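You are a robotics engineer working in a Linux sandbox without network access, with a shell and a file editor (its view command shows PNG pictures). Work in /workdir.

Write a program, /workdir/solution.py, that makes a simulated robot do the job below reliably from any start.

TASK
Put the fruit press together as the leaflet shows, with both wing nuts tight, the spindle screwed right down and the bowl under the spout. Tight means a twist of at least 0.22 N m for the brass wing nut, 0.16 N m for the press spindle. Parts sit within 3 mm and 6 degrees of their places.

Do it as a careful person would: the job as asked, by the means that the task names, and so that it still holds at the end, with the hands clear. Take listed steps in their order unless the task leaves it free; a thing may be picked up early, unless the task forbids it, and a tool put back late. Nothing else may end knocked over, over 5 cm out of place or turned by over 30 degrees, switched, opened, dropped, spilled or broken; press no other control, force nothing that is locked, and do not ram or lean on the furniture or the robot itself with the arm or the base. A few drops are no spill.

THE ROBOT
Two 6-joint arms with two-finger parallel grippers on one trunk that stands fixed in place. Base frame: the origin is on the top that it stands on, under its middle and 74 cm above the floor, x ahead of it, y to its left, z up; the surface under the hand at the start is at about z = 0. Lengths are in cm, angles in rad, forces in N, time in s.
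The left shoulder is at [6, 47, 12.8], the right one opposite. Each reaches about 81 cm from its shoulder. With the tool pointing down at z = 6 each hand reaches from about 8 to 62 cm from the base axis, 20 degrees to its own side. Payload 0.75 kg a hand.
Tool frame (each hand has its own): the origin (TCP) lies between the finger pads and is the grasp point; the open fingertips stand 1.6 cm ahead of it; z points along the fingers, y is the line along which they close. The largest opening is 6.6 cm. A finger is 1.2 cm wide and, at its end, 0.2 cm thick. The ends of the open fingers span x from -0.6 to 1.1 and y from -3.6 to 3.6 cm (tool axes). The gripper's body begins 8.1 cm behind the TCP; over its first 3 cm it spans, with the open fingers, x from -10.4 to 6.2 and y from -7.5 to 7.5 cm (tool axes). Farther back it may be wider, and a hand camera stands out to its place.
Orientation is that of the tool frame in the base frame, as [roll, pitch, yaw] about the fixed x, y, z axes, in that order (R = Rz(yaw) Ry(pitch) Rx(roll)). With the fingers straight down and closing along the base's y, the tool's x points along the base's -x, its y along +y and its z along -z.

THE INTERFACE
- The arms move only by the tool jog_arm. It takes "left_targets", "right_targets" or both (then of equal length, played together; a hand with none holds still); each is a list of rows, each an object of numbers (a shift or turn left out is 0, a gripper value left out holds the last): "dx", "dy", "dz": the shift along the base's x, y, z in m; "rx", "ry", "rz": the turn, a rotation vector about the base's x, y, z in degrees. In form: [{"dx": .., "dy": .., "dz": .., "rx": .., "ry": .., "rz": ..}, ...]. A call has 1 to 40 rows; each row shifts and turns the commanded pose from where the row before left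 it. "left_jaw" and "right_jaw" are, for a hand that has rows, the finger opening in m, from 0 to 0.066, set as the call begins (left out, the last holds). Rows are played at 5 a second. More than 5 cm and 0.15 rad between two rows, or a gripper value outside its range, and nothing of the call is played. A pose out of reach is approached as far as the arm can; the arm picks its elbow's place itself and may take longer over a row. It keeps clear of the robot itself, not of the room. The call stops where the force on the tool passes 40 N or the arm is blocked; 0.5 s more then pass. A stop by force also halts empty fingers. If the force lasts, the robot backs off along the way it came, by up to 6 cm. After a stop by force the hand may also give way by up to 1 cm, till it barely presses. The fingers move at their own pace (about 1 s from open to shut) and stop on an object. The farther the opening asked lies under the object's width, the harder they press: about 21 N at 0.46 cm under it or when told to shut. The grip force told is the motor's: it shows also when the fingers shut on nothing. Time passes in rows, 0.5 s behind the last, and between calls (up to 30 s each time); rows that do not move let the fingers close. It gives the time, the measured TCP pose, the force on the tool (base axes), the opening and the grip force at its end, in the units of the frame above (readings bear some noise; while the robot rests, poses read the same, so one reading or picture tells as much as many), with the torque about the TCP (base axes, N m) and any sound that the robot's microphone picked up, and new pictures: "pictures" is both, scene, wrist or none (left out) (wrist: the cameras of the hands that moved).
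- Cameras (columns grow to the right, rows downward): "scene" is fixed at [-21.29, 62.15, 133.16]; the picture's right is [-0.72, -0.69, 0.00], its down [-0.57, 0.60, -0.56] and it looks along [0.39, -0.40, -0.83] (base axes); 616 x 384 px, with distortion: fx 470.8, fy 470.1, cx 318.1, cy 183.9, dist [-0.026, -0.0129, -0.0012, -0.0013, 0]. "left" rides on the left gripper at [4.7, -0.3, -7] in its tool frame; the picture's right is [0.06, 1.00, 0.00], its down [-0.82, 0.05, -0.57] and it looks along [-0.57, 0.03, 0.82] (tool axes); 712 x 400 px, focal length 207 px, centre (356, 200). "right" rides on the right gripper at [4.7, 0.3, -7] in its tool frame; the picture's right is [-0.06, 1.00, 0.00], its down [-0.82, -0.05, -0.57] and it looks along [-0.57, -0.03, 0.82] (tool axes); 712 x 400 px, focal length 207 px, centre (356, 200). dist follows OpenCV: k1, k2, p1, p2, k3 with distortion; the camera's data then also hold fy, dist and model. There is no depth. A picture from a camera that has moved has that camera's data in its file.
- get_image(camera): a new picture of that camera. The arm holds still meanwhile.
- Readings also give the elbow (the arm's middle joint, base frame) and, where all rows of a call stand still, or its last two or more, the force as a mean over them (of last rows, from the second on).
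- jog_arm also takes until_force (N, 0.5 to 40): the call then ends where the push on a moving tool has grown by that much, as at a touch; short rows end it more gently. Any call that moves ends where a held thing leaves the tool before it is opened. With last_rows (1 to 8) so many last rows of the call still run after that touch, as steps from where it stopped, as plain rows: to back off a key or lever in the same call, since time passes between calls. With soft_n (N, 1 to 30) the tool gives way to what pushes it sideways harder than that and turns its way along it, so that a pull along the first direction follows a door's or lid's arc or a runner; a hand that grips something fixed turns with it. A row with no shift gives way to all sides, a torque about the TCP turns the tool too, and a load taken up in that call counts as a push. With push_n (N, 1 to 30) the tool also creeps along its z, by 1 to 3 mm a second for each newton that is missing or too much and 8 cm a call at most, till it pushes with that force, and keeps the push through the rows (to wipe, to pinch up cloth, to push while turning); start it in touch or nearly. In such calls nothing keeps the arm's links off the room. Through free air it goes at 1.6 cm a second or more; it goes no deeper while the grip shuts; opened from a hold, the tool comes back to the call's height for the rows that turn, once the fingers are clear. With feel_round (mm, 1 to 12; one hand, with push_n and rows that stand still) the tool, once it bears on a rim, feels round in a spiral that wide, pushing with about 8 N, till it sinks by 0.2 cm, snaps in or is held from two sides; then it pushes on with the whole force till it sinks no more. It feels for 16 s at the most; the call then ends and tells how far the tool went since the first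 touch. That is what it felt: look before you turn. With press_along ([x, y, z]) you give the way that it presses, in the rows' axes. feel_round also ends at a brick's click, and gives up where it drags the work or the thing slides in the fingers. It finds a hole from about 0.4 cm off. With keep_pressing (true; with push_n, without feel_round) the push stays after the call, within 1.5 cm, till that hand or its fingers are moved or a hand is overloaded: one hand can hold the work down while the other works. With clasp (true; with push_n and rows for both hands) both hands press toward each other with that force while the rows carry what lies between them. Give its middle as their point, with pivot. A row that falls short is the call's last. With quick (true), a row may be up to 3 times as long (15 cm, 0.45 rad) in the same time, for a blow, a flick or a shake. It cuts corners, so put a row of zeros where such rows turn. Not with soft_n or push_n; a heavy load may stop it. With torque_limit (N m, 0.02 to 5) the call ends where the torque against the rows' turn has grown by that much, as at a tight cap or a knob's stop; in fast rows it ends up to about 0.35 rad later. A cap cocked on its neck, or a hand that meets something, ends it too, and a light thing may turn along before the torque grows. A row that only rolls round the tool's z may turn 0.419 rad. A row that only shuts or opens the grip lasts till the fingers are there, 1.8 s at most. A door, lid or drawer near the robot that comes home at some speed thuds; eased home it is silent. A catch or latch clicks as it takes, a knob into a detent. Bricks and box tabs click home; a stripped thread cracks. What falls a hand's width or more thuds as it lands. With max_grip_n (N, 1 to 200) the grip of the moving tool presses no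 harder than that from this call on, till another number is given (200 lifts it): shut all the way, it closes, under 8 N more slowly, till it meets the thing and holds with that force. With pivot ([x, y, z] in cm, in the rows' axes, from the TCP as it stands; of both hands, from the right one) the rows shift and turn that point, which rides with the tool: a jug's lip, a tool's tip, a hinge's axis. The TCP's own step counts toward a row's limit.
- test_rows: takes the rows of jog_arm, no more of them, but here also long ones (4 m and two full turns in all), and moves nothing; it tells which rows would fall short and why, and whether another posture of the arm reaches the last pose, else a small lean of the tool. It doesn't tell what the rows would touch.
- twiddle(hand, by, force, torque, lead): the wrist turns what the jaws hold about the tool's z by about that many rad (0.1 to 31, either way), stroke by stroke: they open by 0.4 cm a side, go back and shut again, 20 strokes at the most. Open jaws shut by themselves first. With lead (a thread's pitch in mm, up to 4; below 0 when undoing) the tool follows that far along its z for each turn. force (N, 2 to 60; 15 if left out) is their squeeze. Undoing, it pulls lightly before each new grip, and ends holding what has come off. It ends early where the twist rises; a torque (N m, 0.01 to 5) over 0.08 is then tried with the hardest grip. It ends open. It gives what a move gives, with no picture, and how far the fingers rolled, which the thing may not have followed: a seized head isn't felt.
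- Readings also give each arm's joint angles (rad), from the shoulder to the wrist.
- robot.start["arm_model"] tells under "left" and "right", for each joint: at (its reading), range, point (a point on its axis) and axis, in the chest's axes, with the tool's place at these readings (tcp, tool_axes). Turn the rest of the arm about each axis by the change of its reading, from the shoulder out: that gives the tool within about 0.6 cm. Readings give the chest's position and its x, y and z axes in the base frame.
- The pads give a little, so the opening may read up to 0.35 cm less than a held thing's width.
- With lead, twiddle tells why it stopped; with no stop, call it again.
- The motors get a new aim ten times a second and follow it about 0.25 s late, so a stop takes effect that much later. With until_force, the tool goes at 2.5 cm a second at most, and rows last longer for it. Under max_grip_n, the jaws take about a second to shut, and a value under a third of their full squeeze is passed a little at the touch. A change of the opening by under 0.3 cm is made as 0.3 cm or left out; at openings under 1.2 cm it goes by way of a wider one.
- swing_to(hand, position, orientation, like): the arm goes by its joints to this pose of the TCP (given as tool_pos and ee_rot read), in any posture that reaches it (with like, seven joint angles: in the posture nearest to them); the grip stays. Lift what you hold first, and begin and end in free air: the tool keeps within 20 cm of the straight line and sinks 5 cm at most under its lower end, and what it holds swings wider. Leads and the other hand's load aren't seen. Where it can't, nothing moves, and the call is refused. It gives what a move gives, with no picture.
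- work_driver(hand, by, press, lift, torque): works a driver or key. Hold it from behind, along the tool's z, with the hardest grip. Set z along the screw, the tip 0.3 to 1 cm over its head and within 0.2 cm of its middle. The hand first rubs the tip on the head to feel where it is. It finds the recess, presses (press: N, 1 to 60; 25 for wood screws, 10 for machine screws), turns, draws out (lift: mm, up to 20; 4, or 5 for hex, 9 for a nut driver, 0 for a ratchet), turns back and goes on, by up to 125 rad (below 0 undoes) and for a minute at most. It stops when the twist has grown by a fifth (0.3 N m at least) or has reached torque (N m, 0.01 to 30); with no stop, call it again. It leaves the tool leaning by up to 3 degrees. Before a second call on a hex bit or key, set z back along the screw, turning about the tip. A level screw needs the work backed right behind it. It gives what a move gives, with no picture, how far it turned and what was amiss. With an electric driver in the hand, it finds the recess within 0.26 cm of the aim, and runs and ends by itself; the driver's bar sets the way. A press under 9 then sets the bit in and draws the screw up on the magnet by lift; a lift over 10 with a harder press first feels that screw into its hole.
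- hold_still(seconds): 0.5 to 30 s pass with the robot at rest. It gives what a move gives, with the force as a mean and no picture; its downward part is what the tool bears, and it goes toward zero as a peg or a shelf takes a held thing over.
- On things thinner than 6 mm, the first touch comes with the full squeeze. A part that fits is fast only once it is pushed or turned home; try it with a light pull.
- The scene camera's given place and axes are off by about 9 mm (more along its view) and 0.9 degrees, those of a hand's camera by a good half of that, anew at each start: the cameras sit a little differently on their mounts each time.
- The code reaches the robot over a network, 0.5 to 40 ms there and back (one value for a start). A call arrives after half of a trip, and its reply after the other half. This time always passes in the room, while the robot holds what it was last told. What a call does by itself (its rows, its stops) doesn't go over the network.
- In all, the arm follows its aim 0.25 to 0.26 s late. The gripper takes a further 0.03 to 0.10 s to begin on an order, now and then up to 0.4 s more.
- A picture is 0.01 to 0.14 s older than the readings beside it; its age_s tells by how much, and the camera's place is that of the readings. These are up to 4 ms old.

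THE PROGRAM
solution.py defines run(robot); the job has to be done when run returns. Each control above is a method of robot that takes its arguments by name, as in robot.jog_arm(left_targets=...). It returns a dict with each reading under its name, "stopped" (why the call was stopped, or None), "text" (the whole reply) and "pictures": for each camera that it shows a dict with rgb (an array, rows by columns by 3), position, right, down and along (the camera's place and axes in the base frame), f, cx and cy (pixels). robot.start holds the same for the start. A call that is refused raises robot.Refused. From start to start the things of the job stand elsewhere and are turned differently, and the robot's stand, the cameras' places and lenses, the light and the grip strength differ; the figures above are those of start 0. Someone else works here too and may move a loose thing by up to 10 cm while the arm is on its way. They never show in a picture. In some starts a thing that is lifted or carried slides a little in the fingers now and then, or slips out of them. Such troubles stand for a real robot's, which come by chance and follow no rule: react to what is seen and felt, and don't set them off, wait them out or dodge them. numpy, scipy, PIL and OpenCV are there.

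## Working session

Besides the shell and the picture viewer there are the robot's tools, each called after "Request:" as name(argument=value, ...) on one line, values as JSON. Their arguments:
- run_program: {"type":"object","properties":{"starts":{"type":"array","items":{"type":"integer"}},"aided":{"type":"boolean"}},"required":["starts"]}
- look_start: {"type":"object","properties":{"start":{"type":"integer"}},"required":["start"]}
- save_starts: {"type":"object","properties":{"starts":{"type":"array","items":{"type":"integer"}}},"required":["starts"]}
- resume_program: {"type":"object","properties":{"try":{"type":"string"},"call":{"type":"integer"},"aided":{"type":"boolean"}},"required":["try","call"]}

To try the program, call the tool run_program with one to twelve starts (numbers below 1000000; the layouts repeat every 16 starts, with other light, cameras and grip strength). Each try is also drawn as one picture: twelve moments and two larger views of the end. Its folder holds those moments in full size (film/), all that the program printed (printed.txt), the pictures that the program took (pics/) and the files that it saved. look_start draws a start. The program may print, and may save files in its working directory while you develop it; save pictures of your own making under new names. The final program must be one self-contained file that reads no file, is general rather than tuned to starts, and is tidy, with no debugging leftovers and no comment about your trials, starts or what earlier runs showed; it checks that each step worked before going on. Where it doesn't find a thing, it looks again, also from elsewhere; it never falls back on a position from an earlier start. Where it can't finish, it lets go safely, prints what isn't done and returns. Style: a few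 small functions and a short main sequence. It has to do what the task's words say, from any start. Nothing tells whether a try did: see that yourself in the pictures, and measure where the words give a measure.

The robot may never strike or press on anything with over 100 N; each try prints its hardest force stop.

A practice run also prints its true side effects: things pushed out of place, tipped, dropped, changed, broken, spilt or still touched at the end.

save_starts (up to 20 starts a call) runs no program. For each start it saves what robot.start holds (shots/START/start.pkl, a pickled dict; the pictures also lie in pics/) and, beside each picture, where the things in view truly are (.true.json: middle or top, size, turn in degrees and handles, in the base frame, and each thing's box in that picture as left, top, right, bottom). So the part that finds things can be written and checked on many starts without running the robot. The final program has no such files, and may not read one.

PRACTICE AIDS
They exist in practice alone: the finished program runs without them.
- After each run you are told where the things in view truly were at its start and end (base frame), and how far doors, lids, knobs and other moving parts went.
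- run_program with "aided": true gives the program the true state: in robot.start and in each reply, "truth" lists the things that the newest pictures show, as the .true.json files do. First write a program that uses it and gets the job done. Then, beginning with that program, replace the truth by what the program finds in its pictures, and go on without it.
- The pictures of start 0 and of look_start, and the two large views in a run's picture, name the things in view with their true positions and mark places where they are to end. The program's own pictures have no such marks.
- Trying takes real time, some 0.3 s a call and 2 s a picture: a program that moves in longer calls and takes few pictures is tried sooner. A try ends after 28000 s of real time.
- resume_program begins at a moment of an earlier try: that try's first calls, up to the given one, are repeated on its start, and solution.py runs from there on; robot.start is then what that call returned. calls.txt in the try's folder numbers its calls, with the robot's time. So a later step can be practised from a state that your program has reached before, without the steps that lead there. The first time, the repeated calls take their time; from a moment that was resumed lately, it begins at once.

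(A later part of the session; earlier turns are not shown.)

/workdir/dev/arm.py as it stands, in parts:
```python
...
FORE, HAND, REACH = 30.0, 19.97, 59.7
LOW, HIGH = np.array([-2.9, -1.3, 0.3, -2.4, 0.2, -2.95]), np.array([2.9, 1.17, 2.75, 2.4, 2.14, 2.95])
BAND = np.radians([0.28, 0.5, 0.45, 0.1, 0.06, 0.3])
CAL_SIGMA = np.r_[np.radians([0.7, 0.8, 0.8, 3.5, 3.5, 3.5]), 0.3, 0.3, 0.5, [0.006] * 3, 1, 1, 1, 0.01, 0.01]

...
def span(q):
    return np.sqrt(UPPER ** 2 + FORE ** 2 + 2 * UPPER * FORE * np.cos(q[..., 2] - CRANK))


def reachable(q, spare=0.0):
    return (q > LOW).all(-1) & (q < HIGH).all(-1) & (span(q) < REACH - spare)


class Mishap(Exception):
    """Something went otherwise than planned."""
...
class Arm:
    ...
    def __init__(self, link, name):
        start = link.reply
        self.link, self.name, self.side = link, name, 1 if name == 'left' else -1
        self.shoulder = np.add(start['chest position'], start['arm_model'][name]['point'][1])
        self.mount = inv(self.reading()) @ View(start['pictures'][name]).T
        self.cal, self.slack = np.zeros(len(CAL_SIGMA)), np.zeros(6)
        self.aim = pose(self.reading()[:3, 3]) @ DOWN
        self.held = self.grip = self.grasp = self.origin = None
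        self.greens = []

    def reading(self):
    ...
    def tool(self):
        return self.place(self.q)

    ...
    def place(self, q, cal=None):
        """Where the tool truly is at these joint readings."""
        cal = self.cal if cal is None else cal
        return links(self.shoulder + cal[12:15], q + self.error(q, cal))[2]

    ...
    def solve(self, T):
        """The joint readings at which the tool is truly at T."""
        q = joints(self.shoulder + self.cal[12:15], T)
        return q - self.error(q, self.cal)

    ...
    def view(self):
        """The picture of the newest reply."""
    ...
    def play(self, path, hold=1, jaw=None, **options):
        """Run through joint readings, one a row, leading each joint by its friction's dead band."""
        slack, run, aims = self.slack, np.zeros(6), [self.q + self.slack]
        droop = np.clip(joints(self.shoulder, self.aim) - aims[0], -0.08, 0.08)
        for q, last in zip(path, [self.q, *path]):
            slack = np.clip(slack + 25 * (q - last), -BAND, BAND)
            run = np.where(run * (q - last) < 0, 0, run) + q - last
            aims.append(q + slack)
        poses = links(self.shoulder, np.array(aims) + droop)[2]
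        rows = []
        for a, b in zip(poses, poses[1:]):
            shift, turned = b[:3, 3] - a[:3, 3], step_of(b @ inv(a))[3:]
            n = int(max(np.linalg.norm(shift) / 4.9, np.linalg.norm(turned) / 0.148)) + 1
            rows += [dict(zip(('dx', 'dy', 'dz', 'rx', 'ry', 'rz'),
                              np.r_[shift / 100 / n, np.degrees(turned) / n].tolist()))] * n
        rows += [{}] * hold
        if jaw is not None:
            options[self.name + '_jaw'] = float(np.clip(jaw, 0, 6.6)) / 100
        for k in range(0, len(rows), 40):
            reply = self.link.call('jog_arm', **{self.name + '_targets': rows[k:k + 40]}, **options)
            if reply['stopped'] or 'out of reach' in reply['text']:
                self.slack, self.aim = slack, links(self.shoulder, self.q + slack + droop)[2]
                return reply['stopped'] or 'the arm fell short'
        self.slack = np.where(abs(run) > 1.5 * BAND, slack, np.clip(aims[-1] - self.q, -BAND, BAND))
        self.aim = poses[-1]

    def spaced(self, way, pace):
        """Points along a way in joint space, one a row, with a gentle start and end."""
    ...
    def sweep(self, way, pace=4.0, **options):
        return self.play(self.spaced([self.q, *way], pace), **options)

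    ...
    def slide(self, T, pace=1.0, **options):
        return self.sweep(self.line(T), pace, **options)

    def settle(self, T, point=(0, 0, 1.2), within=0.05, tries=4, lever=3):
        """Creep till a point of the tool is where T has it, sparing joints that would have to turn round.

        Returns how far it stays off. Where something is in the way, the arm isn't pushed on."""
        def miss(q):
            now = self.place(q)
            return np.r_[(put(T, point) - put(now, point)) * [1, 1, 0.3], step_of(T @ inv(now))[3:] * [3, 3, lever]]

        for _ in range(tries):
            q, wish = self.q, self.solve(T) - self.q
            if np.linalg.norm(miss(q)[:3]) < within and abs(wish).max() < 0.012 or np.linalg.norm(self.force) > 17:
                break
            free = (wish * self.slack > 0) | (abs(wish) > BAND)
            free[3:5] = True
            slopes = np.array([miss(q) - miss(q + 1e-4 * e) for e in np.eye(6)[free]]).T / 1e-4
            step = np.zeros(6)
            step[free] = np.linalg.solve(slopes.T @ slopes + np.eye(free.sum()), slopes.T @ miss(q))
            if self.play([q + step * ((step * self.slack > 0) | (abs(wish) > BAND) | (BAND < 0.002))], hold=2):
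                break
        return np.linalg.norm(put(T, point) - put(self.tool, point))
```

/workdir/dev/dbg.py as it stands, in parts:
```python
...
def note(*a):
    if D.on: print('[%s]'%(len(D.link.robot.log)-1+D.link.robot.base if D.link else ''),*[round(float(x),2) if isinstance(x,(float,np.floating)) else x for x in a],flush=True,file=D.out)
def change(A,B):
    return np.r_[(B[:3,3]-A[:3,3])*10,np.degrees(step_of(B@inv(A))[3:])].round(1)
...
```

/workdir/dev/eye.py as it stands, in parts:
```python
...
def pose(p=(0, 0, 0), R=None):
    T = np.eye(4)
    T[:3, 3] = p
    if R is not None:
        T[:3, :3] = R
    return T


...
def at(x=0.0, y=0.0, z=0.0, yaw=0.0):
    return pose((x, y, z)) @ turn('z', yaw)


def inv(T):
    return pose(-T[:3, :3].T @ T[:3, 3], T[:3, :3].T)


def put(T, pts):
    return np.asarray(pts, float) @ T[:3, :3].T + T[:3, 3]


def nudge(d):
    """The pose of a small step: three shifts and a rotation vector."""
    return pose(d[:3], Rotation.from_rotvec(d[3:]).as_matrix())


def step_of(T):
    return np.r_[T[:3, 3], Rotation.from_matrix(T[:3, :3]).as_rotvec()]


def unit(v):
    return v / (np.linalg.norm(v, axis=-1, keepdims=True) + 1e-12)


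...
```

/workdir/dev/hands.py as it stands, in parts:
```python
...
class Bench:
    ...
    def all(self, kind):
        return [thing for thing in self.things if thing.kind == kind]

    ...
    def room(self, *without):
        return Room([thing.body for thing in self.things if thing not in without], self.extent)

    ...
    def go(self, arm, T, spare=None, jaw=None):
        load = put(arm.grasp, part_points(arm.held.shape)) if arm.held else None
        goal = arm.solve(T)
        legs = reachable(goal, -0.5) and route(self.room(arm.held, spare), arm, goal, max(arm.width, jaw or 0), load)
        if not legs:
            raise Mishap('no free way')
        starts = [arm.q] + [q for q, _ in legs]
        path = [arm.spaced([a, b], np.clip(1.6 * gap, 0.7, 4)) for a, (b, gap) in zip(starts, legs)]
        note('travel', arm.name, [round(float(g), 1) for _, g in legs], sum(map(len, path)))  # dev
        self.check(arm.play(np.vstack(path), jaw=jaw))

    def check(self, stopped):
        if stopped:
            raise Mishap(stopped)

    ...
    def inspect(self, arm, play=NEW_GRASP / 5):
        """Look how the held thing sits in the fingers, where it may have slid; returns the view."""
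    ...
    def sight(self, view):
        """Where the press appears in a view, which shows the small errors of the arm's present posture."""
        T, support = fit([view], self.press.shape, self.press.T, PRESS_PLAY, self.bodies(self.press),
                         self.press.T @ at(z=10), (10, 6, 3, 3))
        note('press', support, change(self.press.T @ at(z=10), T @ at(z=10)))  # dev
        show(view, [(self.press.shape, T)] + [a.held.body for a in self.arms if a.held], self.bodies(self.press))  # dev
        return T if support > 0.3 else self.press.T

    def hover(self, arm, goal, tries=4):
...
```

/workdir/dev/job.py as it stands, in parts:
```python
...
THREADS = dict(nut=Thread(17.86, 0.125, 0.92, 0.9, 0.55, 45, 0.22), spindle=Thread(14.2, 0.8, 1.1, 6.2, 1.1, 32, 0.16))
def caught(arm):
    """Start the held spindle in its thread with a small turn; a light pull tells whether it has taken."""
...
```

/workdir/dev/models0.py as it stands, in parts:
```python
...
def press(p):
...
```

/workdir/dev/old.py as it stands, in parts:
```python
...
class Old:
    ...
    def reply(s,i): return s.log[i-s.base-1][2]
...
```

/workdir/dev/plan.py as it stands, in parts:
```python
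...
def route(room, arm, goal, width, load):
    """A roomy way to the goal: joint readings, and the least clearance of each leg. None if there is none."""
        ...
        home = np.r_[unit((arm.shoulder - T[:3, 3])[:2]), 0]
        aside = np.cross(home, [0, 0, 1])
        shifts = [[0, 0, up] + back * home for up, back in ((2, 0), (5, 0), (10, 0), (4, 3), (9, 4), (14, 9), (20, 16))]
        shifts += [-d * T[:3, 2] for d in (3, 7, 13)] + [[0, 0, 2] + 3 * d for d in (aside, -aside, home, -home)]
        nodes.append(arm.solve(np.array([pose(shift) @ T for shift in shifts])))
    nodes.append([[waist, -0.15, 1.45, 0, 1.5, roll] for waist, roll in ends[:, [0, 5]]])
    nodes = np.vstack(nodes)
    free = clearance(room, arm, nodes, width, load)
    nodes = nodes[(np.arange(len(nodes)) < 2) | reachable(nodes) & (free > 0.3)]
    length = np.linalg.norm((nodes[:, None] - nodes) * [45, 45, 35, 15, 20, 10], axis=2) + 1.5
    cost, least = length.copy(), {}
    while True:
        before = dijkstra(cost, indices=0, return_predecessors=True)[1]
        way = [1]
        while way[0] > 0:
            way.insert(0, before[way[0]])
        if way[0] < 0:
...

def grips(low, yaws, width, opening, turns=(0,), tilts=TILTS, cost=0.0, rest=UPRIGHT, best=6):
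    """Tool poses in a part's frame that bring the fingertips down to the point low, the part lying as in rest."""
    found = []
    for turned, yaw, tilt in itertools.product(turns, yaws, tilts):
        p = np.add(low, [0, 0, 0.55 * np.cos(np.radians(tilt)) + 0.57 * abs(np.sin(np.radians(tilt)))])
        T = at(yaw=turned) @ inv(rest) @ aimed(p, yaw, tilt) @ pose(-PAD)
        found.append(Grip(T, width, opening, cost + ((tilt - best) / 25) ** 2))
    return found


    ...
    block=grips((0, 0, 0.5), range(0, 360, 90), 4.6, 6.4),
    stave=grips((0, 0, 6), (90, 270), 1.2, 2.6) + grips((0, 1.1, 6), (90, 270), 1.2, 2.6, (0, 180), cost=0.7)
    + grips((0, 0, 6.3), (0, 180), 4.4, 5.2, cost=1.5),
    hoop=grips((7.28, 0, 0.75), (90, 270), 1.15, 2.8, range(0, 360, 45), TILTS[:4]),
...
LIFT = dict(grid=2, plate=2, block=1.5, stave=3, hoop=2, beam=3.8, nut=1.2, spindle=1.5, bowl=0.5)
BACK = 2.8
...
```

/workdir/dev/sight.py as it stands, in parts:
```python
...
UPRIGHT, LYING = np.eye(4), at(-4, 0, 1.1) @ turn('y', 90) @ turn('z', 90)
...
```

```bash
cd /workdir/dev; cat job.py exp_full.py exp.py dbg.py rec.py rep.py lg.py sh.py; sed -n 15,21p parts.py
```

```text
from hands import *

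# ---------------------------------------------------------------- the job

ENTRY = dict(grid=1.4, plate=0, block=0, stave=1.4, hoop=1.4, beam=2.75, nut=0.6, spindle=0.45, bowl=0)
SHORT = dict(hoop=0.7)
LOOSE = ('grid', 'plate', 'block', 'bowl')
PECKS = ((0, 0), (0, 0), (0.12, 0), (-0.12, 0), (0, 0.1), (0, -0.1), (0.24, 0), (-0.24, 0),
         (0.12, 0.1), (-0.12, -0.1), (0.12, -0.1), (-0.12, 0.1), (0.36, 0), (-0.36, 0))
Thread = namedtuple('Thread', 'seat pitch hub fork depth play torque')
THREADS = dict(nut=Thread(17.86, 0.125, 0.92, 0.9, 0.55, 45, 0.22), spindle=Thread(14.2, 0.8, 1.1, 6.2, 1.1, 32, 0.16))


def caught(arm):
    """Start the held spindle in its thread with a small turn; a light pull tells whether it has taken."""
    arm.slide(at(z=-0.4) @ arm.tool, 0.3)
    arm.slide(at(z=-0.1) @ arm.tool @ arm.grasp @ at(yaw=-6) @ inv(arm.grasp), 0.5)
    start = arm.tool[2, 3]
    for pulls in range(1, 6):
        arm.slide(at(z=0.6) @ arm.tool, 0.4)
        note('caught', arm.tool[2, 3] - start, arm.force)  # dev
        if arm.tool[2, 3] - start > 0.35:
            return False
        if arm.force[2] < -10:
            break
    arm.slide(at(z=0.9 - 0.6 * pulls) @ arm.tool, 0.4)
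    return True


def seat(bench, arm, goal):
    """Put the held part in its place on the press, pecking round about for a place that holds it closely."""
    kind = arm.held.kind
    entry, short = ENTRY[kind], SHORT.get(kind, 0)
    above = at(-2.8, 0, 0.6) @ goal if kind == 'bowl' else at(z=max(LIFT[kind], entry + 0.8)) @ goal
    heights = [entry - 0.6] * (entry - short > 1) + [short or -0.15] * (1 + (kind == 'spindle'))
    bench.travel(arm, bench.press.T @ above @ inv(arm.grasp))
    bench.hover(arm, bench.sight(bench.inspect(arm)) @ above, 1)
    seen = bench.sight(bench.inspect(arm))
    for k, peck in enumerate([(0, 0)] * 5 if kind in LOOSE else PECKS):
        T = seen @ pose(put(at(yaw=yaw_of(goal @ inv(arm.grasp))), (*peck, 0))) @ goal
        bench.hover(arm, at(z=(0 if kind in LOOSE and k else entry) + 0.35) @ T)
        if bench.lower(arm, T, heights[-1:] if kind in LOOSE else heights):
            off = np.linalg.norm((arm.tool @ arm.grasp - T)[:2, 3])
            if off < 0.1 + 0.03 * k if kind in LOOSE else kind != 'spindle' or caught(arm):
                return bench.release(arm)
        bench.check(arm.slide(at(z=0.6) @ arm.tool, 0.4))
        bench.inspect(arm)
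    raise Mishap(f'the {kind} does not go in')


def seat_beam(bench, arm, goal):
    """Thread the beam on the studs. It hides them, so the press is sighted from both sides first."""
    above, offsets = at(z=LIFT['beam']) @ goal, []
    for x in (-5, 5):
        T = bench.press.T @ at(x) @ above @ inv(arm.grasp)
        if reachable(arm.solve(T)):
            bench.travel(arm, T)
            offsets.append(step_of(inv(bench.press.T) @ bench.sight(bench.inspect(arm))))
    seen = bench.press.T @ nudge(np.mean(offsets or [np.zeros(6)], 0))
    for x, y in PECKS:
        T = seen @ goal @ at(x, y)
        bench.hover(arm, at(z=ENTRY['beam'] + 0.8) @ T, 2)
        bench.inspect(arm)
        bench.hover(arm, at(z=ENTRY['beam'] + 0.45) @ T)
        bench.lower(arm, T, [ENTRY['beam'] - 0.5])
        for swing in (0.8, 1.6, 2.4, 0):
            bench.inspect(arm, SLID_GRASP)
            holes = put(arm.held.T, [(POST, 0, 0), (-POST, 0, 0)])
            depth = STUD_TOP - put(inv(seen), holes)[:, 2]
            note('depth', depth, arm.force)  # dev
            if depth.min() > 0.25:
                for height in (1.4, 0.6, -0.1):
                    bench.lower(arm, seen @ goal, [height])
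                    bench.inspect(arm, SLID_GRASP)
                return bench.release(arm)
            if np.ptp(depth) < 0.4 or not swing:
                break
            stud = pose(holes[depth.argmax()])
            way = [stud @ at(z=-down, yaw=side * swing) @ inv(stud) @ arm.tool for down, side in ((0.05, 1), (0.15, -1), (0.2, 0))]
            bench.check(arm.sweep(arm.solve(np.array(way)), 0.08))
        bench.check(arm.slide(at(z=LIFT['beam'] + 1) @ T @ inv(arm.grasp), 0.4))
    raise Mishap('the beam does not go on')


def sits(kind, found, place):
    """Whether a part's pose in the press's frame is well within the play that its place allows."""
    off = min((step_of(inv(T) @ found) for T in place), key=lambda d: abs(d[5]))
    askew = np.linalg.norm(off[3:5] if len(place) > 8 else off[3:])
    return np.hypot(*off[:2]) < (0.2 if kind in LOOSE else 0.7) and abs(off[2]) < 0.3 and askew < 0.09


def plan(bench, thing, place, shunned=(), relays=True):
    """The cost, arm, grip and goal of a part's next move, and whether that goal is on the press."""
    room = bench.room(thing)
    goals, stops = [bench.press.T @ at(z=SHORT.get(thing.kind, 0)) @ T for T in place], []
    cost, arm, grip, k = hops(room, bench.arms, thing, goals, stops, shunned)
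    if cost > 8 and relays:
        rest, period, _ = RESTS[thing.kind][0]
        stops = stopovers(room, thing.shape, rest, range(0, max(period, 15), 15))
        cost, arm, grip, k = hops(room, bench.arms, thing, goals, stops, shunned)
    return cost, arm, grip, [*place, *stops][k], k < len(place)


def install(bench, kind, place):
    """Bring a part to its place, by way of the table where one grip can't do it, and anew after a mishap."""
    thing = min((t for t in bench.all(kind) if not t.placed), key=lambda t: plan(bench, t, place, relays=False)[0])
    shunned = []
    for _ in range(10):
        cost, arm, grip, goal, last = plan(bench, thing, place, shunned)
        note('PLAN', kind, cost, arm.name, grip.width, 'tilt', round(np.degrees(np.arccos(-(thing.T @ grip.T)[2, 2]))), goal[:3, 3], last)  # dev
        if cost == np.inf:
            raise Mishap(f'the {kind} is out of reach')
        try:
            bench.take(arm, thing, grip)
            if not last:
                bench.set_down(arm, goal)
                continue
            (seat_beam if kind == 'beam' else seat)(bench, arm, goal)
            found = bench.measure(arm, thing, [inv(bench.press.T) @ thing.T, goal])
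            if not sits(kind, found, place):
                note('MISHAP', 'not in place')  # dev
                bench.relocate(thing)
        except Mishap as mishap:
            note('MISHAP', mishap, arm.tool[:3, 3], truth(thing))  # dev
            if 'is not where' not in str(mishap) and (arm.holds or not arm.held):
                shunned.append((arm, grip))
            bench.recover(thing)
        thing.placed = sits(kind, inv(bench.press.T) @ thing.T, place)
        if thing.placed:
            return thing
    raise Mishap(f'the {kind} could not be put in its place')


def hardest_first(bench, kind):
    """The places of a kind, those first that are the hardest to get at once the others are filled."""
    def cost(place):
        filled = [(SHAPES[kind], bench.press.T @ other[0]) for other in PLACES[kind] if other is not place]
        room = Room([thing.body for thing in bench.things if thing.kind != kind] + filled, bench.extent)
        return min((effort(room, arm, kind, [bench.press.T @ T for T in place], GRIPS[kind])
                    + [grip.cost for grip in GRIPS[kind]]).min() for arm in bench.arms)

    return sorted(PLACES[kind], key=cost, reverse=True) if len(PLACES[kind]) > 1 else PLACES[kind]


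def fork(arm, thing):
    """The tool pose, as upright as the reach allows, with the open fingers astride a screwed part, and its tilt."""
    thread = THREADS[thing.kind]
    away = np.degrees(np.arctan2(*(thing.T[:3, 3] - arm.shoulder)[1::-1]))
    for tilt in range(0, 36, 2):
        rise = max(0, 1.4 * np.sin(np.radians(tilt)) + thread.depth - thread.fork + 0.35)
        centre = pose(put(thing.T, (0, 0, thread.fork + rise))) @ turn('z', away) @ turn('y', -tilt)
        tools = np.array([centre @ turn('z', yaw_of(thing.T) - away + flip) @ DOWN @ at(z=thread.depth - 1.54)
                          for flip in (0, 180)])
        q, back = arm.solve(tools), arm.solve(tools @ at(z=-BACK))
        if span(q).max() < REACH - 1 and span(back).max() < REACH - 0.3 and back[:, 4].max() < HIGH[4] - 0.04:
            return tools[np.where(q[:, 5] > LOW[5], q[:, 5], 9).argmin()], tilt
    return None, np.inf


def stroke(bench, arm, thing):
    """Set the fork on a screwed part, turn it on by half a turn and draw back; True if the twist stopped it."""
    thread, (T, tilt) = THREADS[thing.kind], fork(arm, thing)
    opening = 2 * thread.hub + 0.3 + 1.7 * thread.depth * np.tan(np.radians(tilt))
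    arm.slide(T @ at(z=0.3 - BACK))
    arm.settle(T @ at(z=0.3 - BACK), within=0.15, tries=2)
    arm.slide(T @ at(z=-1.2), 0.7)
    stopped = None
    if put(inv(T), arm.tool[:3, 3])[2] > -1.8:
        arm.slide(T @ at(z=-0.2), 0.5)
    if put(inv(T), arm.tool[:3, 3])[2] > -0.75:
        arm.settle(T, within=0.15, tries=2)
        arm.play([], hold=2, jaw=opening)
        start = arm.q
        note('fork', tilt, change(T, arm.tool), np.degrees(start[5]))  # dev
        stopped = arm.sweep([np.r_[start[:5], min(start[5] + np.radians(225), 2.85)]], torque_limit=thread.torque + 0.12)
        turned = max(0, np.degrees(arm.q[5] - start[5]) - thread.play)
        note('turned', turned, change(T, arm.tool)[:3], arm.force, bench.link.reply[arm.name + '_ft_torque'], arm.width)  # dev
        arm.sweep([arm.q - [0, 0, 0, 0, 0, 0.3]], jaw=opening + 1)
        thing.T = thing.T @ at(z=-thread.pitch * turned / 360, yaw=-turned)
    else: note('MISHAP', 'fork blocked', change(T, arm.tool), arm.force)  # dev
    arm.slide(arm.tool @ at(z=-BACK - put(inv(T), arm.tool[:3, 3])[2]))
    return bool(stopped) and 'torque' in stopped


def screw(bench, thing, goal):
    """Turn a nut or the spindle down till the twist has stopped it twice running on its seat."""
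    thread, stops = THREADS[thing.kind], 0
    arm = min(bench.arms, key=lambda arm: fork(arm, thing)[1])
    bench.travel(arm, fork(arm, thing)[0] @ at(z=-BACK), jaw=2 * thread.hub + 1.5)
    for _ in range(50):
        guesses = [inv(bench.press.T) @ thing.T @ at(yaw=yaw) for yaw in range(0, 180, 20)]
        found = bench.measure(arm, thing, guesses, (0.1, 0.1, 0.4, 0.01, 0.01, 0.3))
        thing.T = bench.press.T @ at(*goal[:2, 3], found[2, 3], yaw_of(found))
        if stops >= 2 and found[2, 3] < thread.seat + 0.25:
            return
        stops = stops + 1 if stroke(bench, arm, thing) else 0
        arm.sweep([arm.solve(fork(arm, thing)[0] @ at(z=-BACK))])
    raise Mishap(f'the {thing.kind} does not get tight')
from job import *
from rec import Rec
import traceback
def run(robot):
    robot=Rec(robot); D.out=open('notes.txt','w'); b=Bench(robot); D.link=b.link
    try:
        b.survey(); keep(b,'surveyed')
        for kind in PLACES:
            for i,place in enumerate(hardest_first(b,kind)):
                thing=install(b,kind,place); keep(b,kind+str(i))
                if kind in THREADS: screw(b,thing,place[0]); keep(b,kind+str(i)+'t')
        b.go_home()
        print('done')
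    except Exception as e:
        traceback.print_exc(file=D.out); note(b.link.reply['text'][:300]); print('FAIL',len(robot.log),kind,repr(e))
    robot.save()
from job import *
from rec import Rec
import traceback
def run(robot):
    robot=Rec(robot); D.out=open('notes.txt','w')
    b=restore(robot,'/workdir/runs/027_start4/in.pkl')
    try:
        t=b.all('spindle')[0]; arm=[a for a in b.arms if a.held][0]; T=b.T
        def tell(tag): note(tag,change(T,arm.tool@arm.grasp),arm.force,b.link.reply[arm.name+'_ft_torque'],truth(t,b.press))
        def pull():
            for k in range(3):
                arm.slide(at(z=.7)@arm.tool,.4)
                if (arm.tool@arm.grasp-T)[2,3]>.3: return False
            arm.look(); tell('CAUGHT')
            return True
        for yaw in (-4,-10,-18,-26,-34,-42):
            b.hover(arm,at(z=.7)@T,2); b.lower(arm,T,[-.15,-.15,-.4]); tell('in')
            arm.slide(at(z=-.1)@arm.tool@arm.grasp@at(yaw=yaw)@inv(arm.grasp),.6); arm.look(); tell('turn %d'%yaw)
            if pull(): break
    except Exception: traceback.print_exc(file=D.out); note(b.link.reply['text'][:300])
    robot.save()
"""development helpers: notes and overlay pictures"""
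from eye import *
import os,pickle,vw
np.set_printoptions(precision=2,suppress=True,linewidth=200)
class D: n=0; link=None; on=True; out=None; extra=0
def note(*a):
    if D.on: print('[%s]'%(len(D.link.robot.log)-1+D.link.robot.base if D.link else ''),*[round(float(x),2) if isinstance(x,(float,np.floating)) else x for x in a],flush=True,file=D.out)
def change(A,B):
    return np.r_[(B[:3,3]-A[:3,3])*10,np.degrees(step_of(B@inv(A))[3:])].round(1)
def show(v,bodies,others=(),s=1.5):
    if not D.on: return
    im=vw.big(vw.up(np.clip(v.rgb,0,255),.7),s)
    for i,(sh,T) in enumerate(bodies):
        L=outline(v,sh,T,bodies[:i]+bodies[i+1:]+list(others),gap=4)
        for u,w in (v.size-.5-L['uv'])*s-.5: cv2.circle(im,(int(u*4),int(w*4)),3,((255,255,0),(0,255,255),(255,0,255))[i%3],-1,cv2.LINE_AA,2)
    os.makedirs('o',exist_ok=True)
    cv2.imwrite('o/%04d.jpg'%(len(D.link.robot.log)-1+D.link.robot.base),im,[1,92])
def keep(bench,name):
    r=bench.link.robot; bench.link.robot=None; rep=bench.link.reply; bench.link.reply=None
    pickle.dump((len(r.log)-1+r.base,bench),open(name+'.pkl','wb')); bench.link.robot=r; bench.link.reply=rep
    note('KEPT',name)
def restore(robot,path):
    n,bench=pickle.load(open(path,'rb')); robot.base=n; bench.link.robot=robot; bench.link.reply=robot.start; D.link=bench.link
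    from parts import SHAPES
    for t in bench.things: t.shape=SHAPES[t.kind]
    return bench
def nearest_truth(thing,p=None):
    L=[t for t in D.link.reply.get('truth') or [] if thing.kind in t['name']]
    return min(L,key=lambda t:np.linalg.norm(np.array(t['centre'])-(thing.middle if p is None else p)),default=None)
def truth(thing,press=None):
    t=nearest_truth(thing)
    if not t: return ''
    c=np.array(t['centre'])
    if press is not None:
        p=press.T[:2,3]; c[:2]-=[31+5*round((p[0]-31)/5),5*round(p[1]/5)]
    return 'T %s y%d t%d f%.1f'%(c.round(1),t['yaw'],t['tilt'],t['foot_top_z'][0])
def hang(arm):
    t=nearest_truth(arm.held,arm.tool[:3,3])
    return 'hang %.1f t%d'%(t['centre'][2]-arm.tool[2,3],t['tilt']) if t and np.linalg.norm(t['centre']-arm.tool[:3,3])<9.5 else ''
import pickle
from dbg import note
class Rec:
    """wraps the robot and keeps every reply"""
    def __init__(s,robot): s.r=robot; s.start=robot.start; s.Refused=robot.Refused; s.log=[('start',{},robot.start)]; s.base=0
    def __getattr__(s,n):
        def f(**kw):
            r=getattr(s.r,n)(**kw); s.log.append((n,kw,{k:v for k,v in r.items() if k!='pictures'}))
            if r.get('stopped') or 'ound' in r['text'] or 'heard' in r['text']: note('!!',repr(r['text'][:r['text'].find('t: ')][:300]),r.get('stopped'),[l for l in r['text'].split('\n') if 'ound' in l or 'hear' in l])
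            return r
        return f
    def save(s,name='log.pkl'): pickle.dump((s.base,s.log[1:]),open(name,'wb'))
"""compact report of runs: rep.py 025 [starts]"""
import sys,glob,re
for d in sorted(glob.glob(f'/workdir/runs/{sys.argv[1]}_*'),key=lambda d:int(d.split('start')[1])):
    if sys.argv[2:] and d.split('start')[1] not in sys.argv[2:]: continue
    L=open(d+'/notes.txt').read().split('\n'); out=[]; ev=[]; pecks=0; strokes=0; cur=''
    for l in L:
        m=re.match(r'\[(\d+)\] (\S+) ?(.*)',l)
        if not m: continue
        i,k,r=m.groups()
        if k=='PLAN':
            w=r.split(); cur=w[0]; pecks=0; out.append('%s%s%s%s'%(cur[:2] if not out or cur[:2]!=last else '',w[2][0].upper() if w[-1]=='True' else w[2][0],w[5],'w'*(w[3]=='4.4'))); last=cur[:2]
        if k=='hover': pecks+=1
        if k=='measure' and pecks: 
            if pecks>2+(cur=='beam')*0: out[-1]+='(%d)'%(pecks-1 if cur!='beam' else pecks//2)
            pecks=0
        if k=='turned': strokes+=1
        if k=='KEPT' and r.endswith('t'): out.append('s%d'%strokes); strokes=0
        if k in('MISHAP','RELOCATE','SLID','DONE') or k=='!!' and 'torque grew' not in r and 'held thing left' not in r: ev.append('   %s %s %s %s'%(i,cur,k,re.sub(r'\s+',' ',r.replace('; the commanded pose is now the measured one',''))[:130]))
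    print(d.split('/')[-1],' '.join(out)); print('\n'.join(ev))
import sys,pickle,glob,numpy as np
np.set_printoptions(precision=2,suppress=True,linewidth=220)
base,log=pickle.load(open(glob.glob(f'/workdir/runs/{sys.argv[1]}*')[0]+'/log.pkl','rb'))
for i,(n,kw,r) in enumerate(log,base+1):
    if int(sys.argv[2])<=i<=int(sys.argv[3]):
        h='left' if 'left_targets' in kw else 'right'; rows=kw.get(h+'_targets',[])
        print(i,r['t'],h[0],len(rows),np.sum([[100*w.get(k,0) for k in('dx','dy','dz')] for w in rows],0),kw.get(h+'_jaw'),r[h+'_tool_pos'],r[h+'_force'],r[h+'_ft_torque'],r[h+'_gripper_width'],r[h+'_finger_force'],r['stopped'])
import sys,cv2,glob,vw,numpy as np
# usage: sh.py run cols scale crop(x0,y0,x1,y1 in 712x400 px or -) calls...
run,cols,sc,crop=sys.argv[1:5]; d=glob.glob(f'/workdir/runs/{run}*')[0]; ims=[]
for c in sys.argv[5:]:
    im=cv2.imread(f'{d}/o/{int(c):04d}.jpg')
    if crop!='-': x0,y0,x1,y1=(int(int(k)*1.5) for k in crop.split(',')); im=im[y0:y1,x0:x1]
    ims.append(cv2.resize(im,None,fx=float(sc),fy=float(sc),interpolation=cv2.INTER_AREA if float(sc)<1 else cv2.INTER_CUBIC))
vw.sheet(ims,int(cols),'/workdir/v/a.png',sys.argv[5:])
    for side in (-1, 1):
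        for k in range(8):
            pocket = at(yaw=22.5 + 45 * k) @ at(POCKET_RING)
            s += box(0.38, 3.35, FLOOR, POCKET_TOP, RED, pocket @ at(side * 0.88))
            s += box(1.28, 0.38, FLOOR, POCKET_TOP, RED, pocket @ at(0, side * 2.42))
        post = at(0, side * POST)
        s += rod(0.8, 0.8, 3, SHOULDER, STEEL, post) + rod(0.36, 0.36, SHOULDER, STUD_TOP, STEEL, post, 16, rims=(0, 1))
```

```bash
cd /workdir; python dev/rep.py 031; grep -n "PLAN nut" runs/031_start10/notes.txt; awk -F'[][]' '$2>=700' runs/031_start10/notes.txt | head -40
```

```text
031_start6 grl8 L8(2) plR40(2) blL48(2) stL16w(2) L32(2) L8 L0 L8(2) L8 L0 L8 hoL8 ber8 L24 nuR24 s16 r0 L0(3) s14 spR47 R47 R47 R47 R1(2) s14 boL24(4)
   195 stave SLID [0.47 0.61 0.61 0.57] [ 0.3 -0. 4.5 -1. -0.9 -0.4] hang -4.5 t1
   562 nut MISHAP fork blocked [-2. 0.8 8.4 0.5 -0.4 0.1] [0.9 0.6 1.6]
   613 nut MISHAP fork blocked [-0.9 0.5 10.7 0.8 -0.6 0.5] [-1.8 -2.5 -0.4]
   662 nut MISHAP fork blocked [-4.3 -5.6 16.8 0.2 -0.2 -0.2] [-2.8 -4.4 -2. ]
   900 spindle MISHAP the arm fell short [37.85 2.43 39.72] T [38. 2.7 36.4] y-125 t2 f32.6
   904 spindle SLID [0.44 0.59 0.37 0.52] [-0.2 0.1 1.1 0.2 -0.5 2.5] hang -3.6 t3
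   923 spindle MISHAP the arm fell short [37.67 1.84 39.95] T [37.5 2.2 36.6] y-123 t6 f32.6
   945 spindle MISHAP stopped in row 6 (right hand): the held thing left the tool [ 44.54 -39.85 12.24] T [ 43.8 -40.8 3.7] y79 t0 f0.0
   949 spindle RELOCATE spindle [ 44.42 -40.6 9. ] (array([ 44.48, -40.52, 3.6 ]), array([-0.03, -0.02, 1. ])) T [ 43.8 -40.8 3.6] y79 t0 f0.0
   963 spindle MISHAP stopped in row 17 (right hand): the held thing left the tool [ 45.32 -39.53 18.95] T [ 44.8 -40.9 3.7] y80 t4 f-0.1
   967 spindle RELOCATE spindle [ 45.19 -40.17 15.81] (array([ 51.09, -44.05, 1.1 ]), array([ 0.92, -0.4 , 0. ])) T [ 50.4 -43.8 1.1] y65 t90 f-0.5
   988 spindle !! '' stopped in row 3 (right hand): the force on the tool passed its limit at 40 N (the readings are from after the stop) []
   999 spindle SLID [0.37 0.41 0.17 0.52] [ 0.8 -0.9 0.5 -0.2 1.2 -13. ] 
031_start7 grL8(3) plR40(3) blr16 L0 stL16w L32 L0(2) L8 L8 L8(7) L0 L8 hoL8 ber0 L8 nuR24 s15 r0 L8 s13 spR48 s11 boR24(2)
   119 block SLID [0.62 0.62 0.62 0.55] [ 0.2 0. -0.6 0.3 1.6 0. ] hang -1.3 t1
   265 stave SLID [0.66 0.65 0.66 0.58] [-0. -0. 0. -0.1 0.1 0. ] hang -3.9 t0
   318 stave SLID [0.58 0.65 0.62 0.58] [-0. -0.1 2.9 0.4 4.1 -0.3] hang -4.2 t0
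   442 hoop SLID [0.54 0.59 0.59 0.52] [-0. -0.1 0.7 1.3 -0.2 -0.3] hang -2.1 t2
   444 hoop SLID [0.47 0.57 0.56 0.5 ] [ 0.1 -0. 1.7 1.2 -0.4 0. ] hang -2.2 t2
   447 hoop SLID [0.52 0.59 0.59 0.53] [-0. 0. 0.2 0.8 -0.1 0. ] hang -2.2 t1
   542 nut MISHAP fork blocked [-3.3 -4.1 17.6 0.3 -0.1 0. ] [0.1 0.9 1.7]
   658 nut MISHAP fork blocked [-0.5 -1.5 9.9 0.5 -0.4 -0.5] [-4. -5.4 -4.4]
   689 nut MISHAP fork blocked [-1.1 -0.5 11.2 0.5 -0.6 -0. ] [-3. -4.5 -2.8]
   761 nut SLID [0.5 0.62 0.62 0.55] [ 0.1 0.2 0.4 -0.2 0.3 4. ] hang -0.8 t0
   916 spindle SLID [0.37 0.55 0.29 0.3 ] [ 0.3 -0.1 -3.2 -1.4 0.2 1.1] 
   995 spindle MISHAP fork blocked [-16.6 -1. 21.2 4.4 1.6 -0.1] [-6.3 2.1 4.8]
031_start8 grl8 R8 plR8 blR8(2) stl8w R16w R48(11) l8 R0 l8 R8(2) l8 R8(3) l8 R8(2) L32 R24 l8 R8(3) hol8 R8 beR8 nuR24 s19 R8 s14 spR6 s12 boR16(3)
   182 stave SLID [0.5 0.51 0.51 0.47] [ 0.1 0. 4.4 -0. 0.1 -0.1] hang -3.9 t1
   191 stave SLID [0.49 0.53 0.49 0.46] [-0.1 0. -4.5 0.1 6.2 -0.1] hang -3.9 t1
   437 stave SLID [0.57 0.64 0.64 0.57] [ 0.2 0. -0.5 0.6 1.6 -0.2] hang -3.8 t2
   517 stave MISHAP no free way [43.6 21.06 11.54] T [44.5 21.1 7.6] y-86 t0 f3.6
   520 stave SLID [0.64 0.65 0.66 0.55] [-0.1 -0.1 0. -0.4 -0.1 -0.3] hang -4.0 t2
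   638 hoop SLID [0.59 0.56 0.59 0.52] [-0.2 0.1 0.6 -1.1 -0. -0.2] hang -2.0 t2
   855 nut MISHAP fork blocked [-0.7 -0.3 8.5 -0.7 -0.4 0.2] [-4.2 5.8 -1.7]
   953 nut MISHAP fork blocked [-20.1 5.7 3.6 1.2 2.5 -1.1] [-12.1 8.3 7.3]
031_start9 grL16 L16 plR16(2) blR16 stL32w(3) L16(3) l16 R24(4) L24 L32(2) L8(2) L8 L24 hoL8 beR24 nuR8 s13 R48(2) s13 spR28 s11 boR24(2)
   21 grid MISHAP the arm fell short [18.11 36.62 6.4 ] T [18.7 35.1 0.8] y-127 t0 f0.0
   25 grid RELOCATE grid [17.58 35.43 0.78] (array([17.79, 35.45, 0.78]), array([-0., 0., 1.])) T [18.7 35.1 0.8] y-127 t0 f0.0
   39 grid SLID [0.55 0.56 0.56 0.49] [ 0.1 -0.2 -0.5 -0.9 -1.8 -0.2] hang -1.9 t0
   134 stave SLID [0.57 0.58 0.4 0.51] [ 0. 0. -0.1 0.3 1.3 0.2] hang -4.4 t1
   402 stave SLID [0.63 0.64 0.65 0.54] [ 0.1 -0.2 0.2 0.2 -0.6 -0.1] hang -4.1 t1
031_start10 grL16 plR8 blR8(2) stL16 L24 L16(2) L40w(7) L24 L16(2) L40 l16 R0 l16 R8 hoL16 beR8(2) nuR16
   31 grid SLID [0.43 0.6 0.6 0.54] [ 0.1 -0.1 -0.2 2.1 -5.2 0.1] hang -1.7 t5
   77 block SLID [0.68 0.68 0.65 0.61] [-0.6 0.1 0.3 -0. 2.3 0.1] hang -1.0 t0
   203 stave SLID [0.44 0.47 0.41 0.43] [-0.2 0.1 -1.2 0.6 1.5 -0.5] hang -4.2 t2
   212 stave SLID [0.56 0.58 0.57 0.53] [-0.4 0. 0.3 -0. 2.5 0.1] hang -4.3 t0
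   338 stave MISHAP no free way [41.21 15.56 11.51] T [39.9 16. 7.6] y-56 t0 f3.6
   341 stave SLID [0.66 0.69 0.61 0.6 ] [-0.3 -0.1 -1.2 -0.1 1.1 0.2] hang -4.0 t1
   429 stave SLID [0.65 0.66 0.66 0.59] [ 0.4 -0. 0. 0.1 -0.4 0.3] hang -3.7 t1
   455 hoop SLID [0.32 0.46 0.37 0.4 ] [ 0.3 0.1 -0.4 -0.1 -7.8 0.2] hang -1.7 t7
   533 nut !! '' None ['heard: thud']
   534 nut MISHAP the nut is not where it was put [ 35.79 -17.26 23.66] T [ 20.1 -32.5 0.9] y116 t90 f0.0
   544 nut RELOCATE on press nut 0.11 [ 4.3 1.3 -4.4 1.3 -6.7 -0.8] T [ 20.1 -32.5 0.9] y116 t90 f0.0
   583 nut RELOCATE nut [ 36.18 -17.49 20.27] None T [ 20.1 -32.5 0.9] y116 t90 f0.0
330:[510] PLAN nut 5.31 right 1.84 tilt 16 [  0.   -11.81  18.65] True
    found = bench.measure(arm, thing, [inv(bench.press.T) @ thing.T, goal])
```

```bash
cd /workdir; awk -F'[][]' '$2>=510 && $2<=536' runs/031_start10/notes.txt; grep -h "\] press" runs/031_start10/notes.txt | awk '{print}' | sed 's/  */ /g' | tail -22
```

```text
[510] press 0.42 [-1.1  0.6 -0.8  0.1 -0.1  0.2]
[510] measure beam 0.62 [ 0.12 -0.02 16.59] 89.91 0.16 T [ 0.1  0.1 17.6] y-90 t0 f16.5
[510] KEPT beam0
[510] PLAN nut 5.31 right 1.84 tilt 16 [  0.   -11.81  18.65] True
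[510] travel right [1.8, 2.7, 3.1] 31
[512] spot nut 0.72 [ 0.7  0.6 -0.5  0.1  0.   0.7]
[514] spot nut 0.72 [ 0.4  0.3 -0.9  0.1 -0.  -0.3]
[517] at grasp [ 0.2 -0.6  0.8  0.1  0.  -0.3] [0.3 2.5 2.1]
[519] width 1.69
[521] held [0.72 0.69 0.69 0.62] [ 0.3  0.   0.3  0.4  0.1 -0.5] hang -1.1 t1
[521] travel right [1.0, 2.7, 0.8] 22
[523] held [0.52 0.49 0.49 0.43] [ 0.  -0.  -0.  -0.   0.   0.1] hang -1.1 t1
[523] press 0.54 [-1.1 -0.1 -1.4 -0.3 -0.2  0.3]
[525] hover [ 0.7 -0.7  0.9 -0.1 -0.4 -0.3] T [  0.  -11.7  21.2] y135 t1 f20.1
[526] held [0.53 0.5  0.5  0.43] [-0.  -0.1 -0.   0.   0.  -0. ] hang -1.1 t1
[526] press 0.55 [-0.3  0.1  3.7 -0.2 -0.   0.2]
[530] hover [-0.1  0.1  0.2 -0.  -0.6  0.4] T [  0.  -11.7  21.2] y136 t1 f20.1
[531] lower -0.15 [-0.6  0.5  1.7 -0.  -0.4  0.2] [-0.4  1.4  8.3] T [ -0.1 -11.7  20.4] y135 t1 f19.3
[533] !! '' None ['heard: thud']
[534] press 0.55 [ 0.  -0.2  2.4 -0.1  0.2  0.1]
[534] measure nut 0.12 [  0.14 -11.85  19.3 ] 134.75 0.74 T [-15.9 -27.5   0.9] y116 t90 f0.0
[534] MISHAP the nut is not where it was put [ 35.79 -17.26  23.66] T [ 20.1 -32.5   0.9] y116 t90 f0.0
[534] travel right [2.5] 12
[535] travel left [3.1] 19
[291] press 0.65 [ 0.8 -0.1 0.6 -0. 0.2 -0. ]
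[308] press 0.68 [ 0.1 0. 1.3 -0.2 0.1 0. ]
[311] press 0.68 [ 0.3 0.1 0.7 -0.1 0.2 -0. ]
[327] press 0.67 [ 0.1 -0.4 0.9 -0.1 0.1 -0.1]
[382] press 0.6 [-1.1 0.1 -0.3 -0.1 -0.1 0.3]
[384] press 0.59 [-0.9 0.4 -0.2 -0.1 -0.1 0.3]
[390] press 0.57 [-0.8 0.4 -0.2 -0.1 -0.1 0.3]
[429] press 0.52 [-0.7 -0. -0.8 0.1 -0.2 0.3]
[432] press 0.6 [-1.1 -0.3 -0.5 -0.1 -0.4 0.5]
[439] press 0.61 [-0.5 0.4 -0.8 0. -0.2 0.4]
[455] press 0.69 [ 0.3 0.1 1. -0.2 0.1 -0. ]
[458] press 0.66 [ 0.3 0.1 0.8 -0.2 0.2 0. ]
[464] press 0.62 [ 0.3 0.5 0.7 -0.1 0.2 0.1]
[479] press 0.52 [-0.6 0.8 -0.6 -0. 0.1 0.3]
[510] press 0.42 [-1.1 0.6 -0.8 0.1 -0.1 0.2]
[523] press 0.54 [-1.1 -0.1 -1.4 -0.3 -0.2 0.3]
[526] press 0.55 [-0.3 0.1 3.7 -0.2 -0. 0.2]
[534] press 0.55 [ 0. -0.2 2.4 -0.1 0.2 0.1]
[544] press 0.58 [0.4 0.9 0.2 0.1 0.3 0.1]
[544] press 0.57 [ 0.5 0.5 0.5 0. 0.1 -0.1]
[544] press 0.6 [-0.4 0.3 0.1 0. 0.1 0. ]
[544] press 0.63 [-0.4 -0.3 0.9 -0.1 0.1 0.1]
```

```bash
cd /workdir; ls runs/031_start6 | tr '\n' ' '; echo; ls runs/031_start6/film runs/031_start6/pics | head -24 | tr '\n' ' '; echo; tail -3 runs/031_start6/calls.txt | cut -c1-200; cat runs/031_start6/printed.txt | cut -c1-300; du -sh runs; df -h /workdir | tail -1; grep -h "held thing left" runs/*/notes.txt | grep MISHAP | cut -c1-200
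```

```text
beam0.pkl block0.pkl bowl0.pkl calls.txt film film.png grid0.pkl hoop0.pkl log.pkl notes.txt nut0.pkl nut0t.pkl nut1.pkl nut1t.pkl o pics plate0.pkl printed.txt solution.py spindle0.pkl spindle0t.pkl stave0.pkl stave1.pkl stave2.pkl stave3.pkl stave4.pkl stave5.pkl stave6.pkl stave7.pkl surveyed.pkl 
runs/031_start6/film: 00_0s.png 01_64s.png 02_113s.png 03_235s.png 04_379s.png 05_585s.png 06_804s.png 07_991s.png 08_1229s.png 09_1681s.png 10_2067s.png 11_2453s.png  runs/031_start6/pics: 000_left.json 000_left.png 000_right.json 000_right.png 000_scene.json 000_scene.png 003_left.json 003_left.png 004_left.json 
1233 2445.4 s jog_arm
1234 2446.1 s jog_arm
1235 2452.7 s jog_arm
done
2.4G	runs
/dev/vda        252G  3.8G   78G   5% /
[496] MISHAP stopped in row 14 (right hand): the held thing left the tool; the commanded pose is now the measured one [15.54  9.02 12.4 ] T [13.5 13.4  0.9] y168 t0 f0.0
[30] MISHAP stopped in row 23 (left hand): the held thing left the tool; the commanded pose is now the measured one [32.3  30.62 17.46] T [29.6 32.5  0.8] y14 t0 f0.0
[945] MISHAP stopped in row 6 (right hand): the held thing left the tool; the commanded pose is now the measured one [ 44.54 -39.85  12.24] T [ 43.8 -40.8   3.7] y79 t0 f0.0
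[963] MISHAP stopped in row 17 (right hand): the held thing left the tool; the commanded pose is now the measured one [ 45.32 -39.53  18.95] T [ 44.8 -40.9   3.7] y80 t4 f-0.1
```

```bash
cd /workdir/dev; cp -r /workdir/dev /workdir/dev_ctx6; python - <<'EOF'
import re
def sub(f, a, b, n=1):
    s=open(f).read(); assert s.count(a)>=1, (f,a); assert n==0 or s.count(a)==n, (f,a,s.count(a)); open(f,'w').write(s.replace(a,b))

sub('arm.py', """    return (q > LOW).all(-1) & (q < HIGH).all(-1) & (span(q) < REACH - spare)""",
"""    return ((q > LOW + 0.08 * spare) & (q < HIGH - 0.08 * spare)).all(-1) & (span(q) < REACH - spare)""")
sub('arm.py', "        self.greens = []\n", "        self.greens, self.sightings = [], []\n")
sub('arm.py', "return reply['stopped'] or 'the arm fell short'", "return reply['stopped'] or FELL_SHORT")
sub('arm.py', "CAL_SIGMA = np.r_", "FELL_SHORT = 'the arm fell short'\nCAL_SIGMA = np.r_")
sub('arm.py', """    def settle(self, T,""", """    def reach(self, T, pace):
        \"\"\"Slide to T, making up for what friction holds back; False if something is in the way.\"\"\"
        way = unit((T - self.tool)[:3, 3])
        for _ in range(3):
            stopped = self.slide(T, pace)
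            if (T - self.tool)[:3, 3] @ way < 0.45:
                return True
            if stopped or self.force @ way < -7:
                break
        return False

    def settle(self, T,""")

sub('plan.py', "| reachable(nodes) & (free > 0.3)]", "| reachable(nodes) & (span(nodes) < max(REACH - 1.5, span(ends).max())) & (free > 0.3)]")
sub('plan.py', "cost=0.0, rest=UPRIGHT, best=6):", "cost=0.0, rest=UPRIGHT, best=6, ease=25):")
sub('plan.py', "cost + ((tilt - best) / 25) ** 2", "cost + ((tilt - best) / ease) ** 2")
sub('plan.py', """    stave=grips((0, 0, 6), (90, 270), 1.2, 2.6) + grips((0, 1.1, 6), (90, 270), 1.2, 2.6, (0, 180), cost=0.7)
    + grips((0, 0, 6.3), (0, 180), 4.4, 5.2, cost=1.5),""",
"""    stave=grips((0, 0, 6), (90, 270), 1.2, 2.6, ease=19) + grips((0, 0, 6.3), (0, 180), 4.4, 5.2, cost=1.5, ease=19)
    + grips((0, 1.1, 6), (90, 270), 1.2, 2.6, (0, 180), cost=0.7, ease=19),""")

sub('hands.py', """        goal = arm.solve(T)
        legs = reachable(goal, -0.5) and route(self.room(arm.held, spare), arm, goal, max(arm.width, jaw or 0), load)
        if not legs:
            raise Mishap('no free way')
        starts = [arm.q] + [q for q, _ in legs]
        path = [arm.spaced([a, b], np.clip(1.6 * gap, 0.7, 4)) for a, (b, gap) in zip(starts, legs)]
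        note('travel', arm.name, [round(float(g), 1) for _, g in legs], sum(map(len, path)))  # dev
        self.check(arm.play(np.vstack(path), jaw=jaw))
""", """        goal, room = arm.solve(T), self.room(arm.held, spare)
        for _ in range(3):
            legs = reachable(goal, -0.5) and route(room, arm, goal, max(arm.width, jaw or 0), load)
            if not legs:
                raise Mishap('no free way')
            starts = [arm.q] + [q for q, _ in legs]
            path = [arm.spaced([a, b], np.clip(1.6 * gap, 0.7, 4)) for a, (b, gap) in zip(starts, legs)]
            note('travel', arm.name, [round(float(g), 1) for _, g in legs], sum(map(len, path)))  # dev
            stopped = arm.play(np.vstack(path), jaw=jaw)
            if stopped != FELL_SHORT:
                break
        self.check(stopped)
""")
sub('hands.py', """        return T if support > 0.3 else self.press.T
""", """        view.arm.sightings.append(T if support > 0.3 else self.press.T)
        return view.arm.sightings[-1]

    def consensus(self, arm, place):
        \"\"\"The pose of the press that an arm's last two sightings and all its earlier ones agree on, round a place.\"\"\"
        near = self.press.T @ pose(place[:3, 3])
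        steps = [step_of(inv(near) @ T @ pose(place[:3, 3])) for T in arm.sightings]
        return near @ nudge(np.median([*steps[-2:], np.median(steps, 0)], 0)) @ pose(-place[:3, 3])
""")

sub('job.py', """    seen = bench.sight(bench.inspect(arm))
    for k, peck""", """    bench.sight(bench.inspect(arm))
    seen = bench.consensus(arm, goal)
    for k, peck""")
sub('job.py', "else kind != 'spindle' or caught(arm):", "else kind not in THREADS or caught(arm):")
sub('job.py', "max(LIFT[kind], entry + 0.8)", "max(LIFT[kind], entry + 1)")
sub('job.py', "Start the held spindle in its thread", "Start the held part in its thread")
sub('job.py', """    arm.slide(T @ at(z=0.3 - BACK))
    arm.settle(T @ at(z=0.3 - BACK), within=0.15, tries=2)
    arm.slide(T @ at(z=-1.2), 0.7)
    stopped = None
    if put(inv(T), arm.tool[:3, 3])[2] > -1.8:
        arm.slide(T @ at(z=-0.2), 0.5)
    if put(inv(T), arm.tool[:3, 3])[2] > -0.75:
""", """    if abs(arm.solve(T) - arm.q)[5] > 0.3:
        arm.sweep([arm.solve(T @ at(z=-BACK))])
    arm.slide(T @ at(z=0.3 - BACK))
    arm.settle(T @ at(z=0.3 - BACK), within=0.15, tries=2)
    stopped = None
    if arm.reach(T @ at(z=-1.2), 0.7) and arm.reach(T @ at(z=-0.2), 0.5):
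""")
sub('job.py', """    arm.slide(arm.tool @ at(z=-BACK - put(inv(T), arm.tool[:3, 3])[2]))
""", """    if not arm.reach(arm.tool @ at(z=-BACK - put(inv(T), arm.tool[:3, 3])[2]), 1):
        note('MISHAP', 'fork stuck', change(T, arm.tool), arm.force)  # dev
        arm.play([], hold=4, jaw=opening + 2)
        arm.reach(pose((T @ at(z=-BACK))[:3, 3], arm.tool[:3, :3]), 0.7)
""")
EOF
awk 'length>125 && !/# dev/{print FILENAME": "FNR": "length}' eye.py parts.py arm.py sight.py plan.py hands.py job.py; python -c "import job"
```

```text
plan.py: 55: 126
plan.py: 84: 133
hands.py: 198: 128
job.py: 80: 131
```

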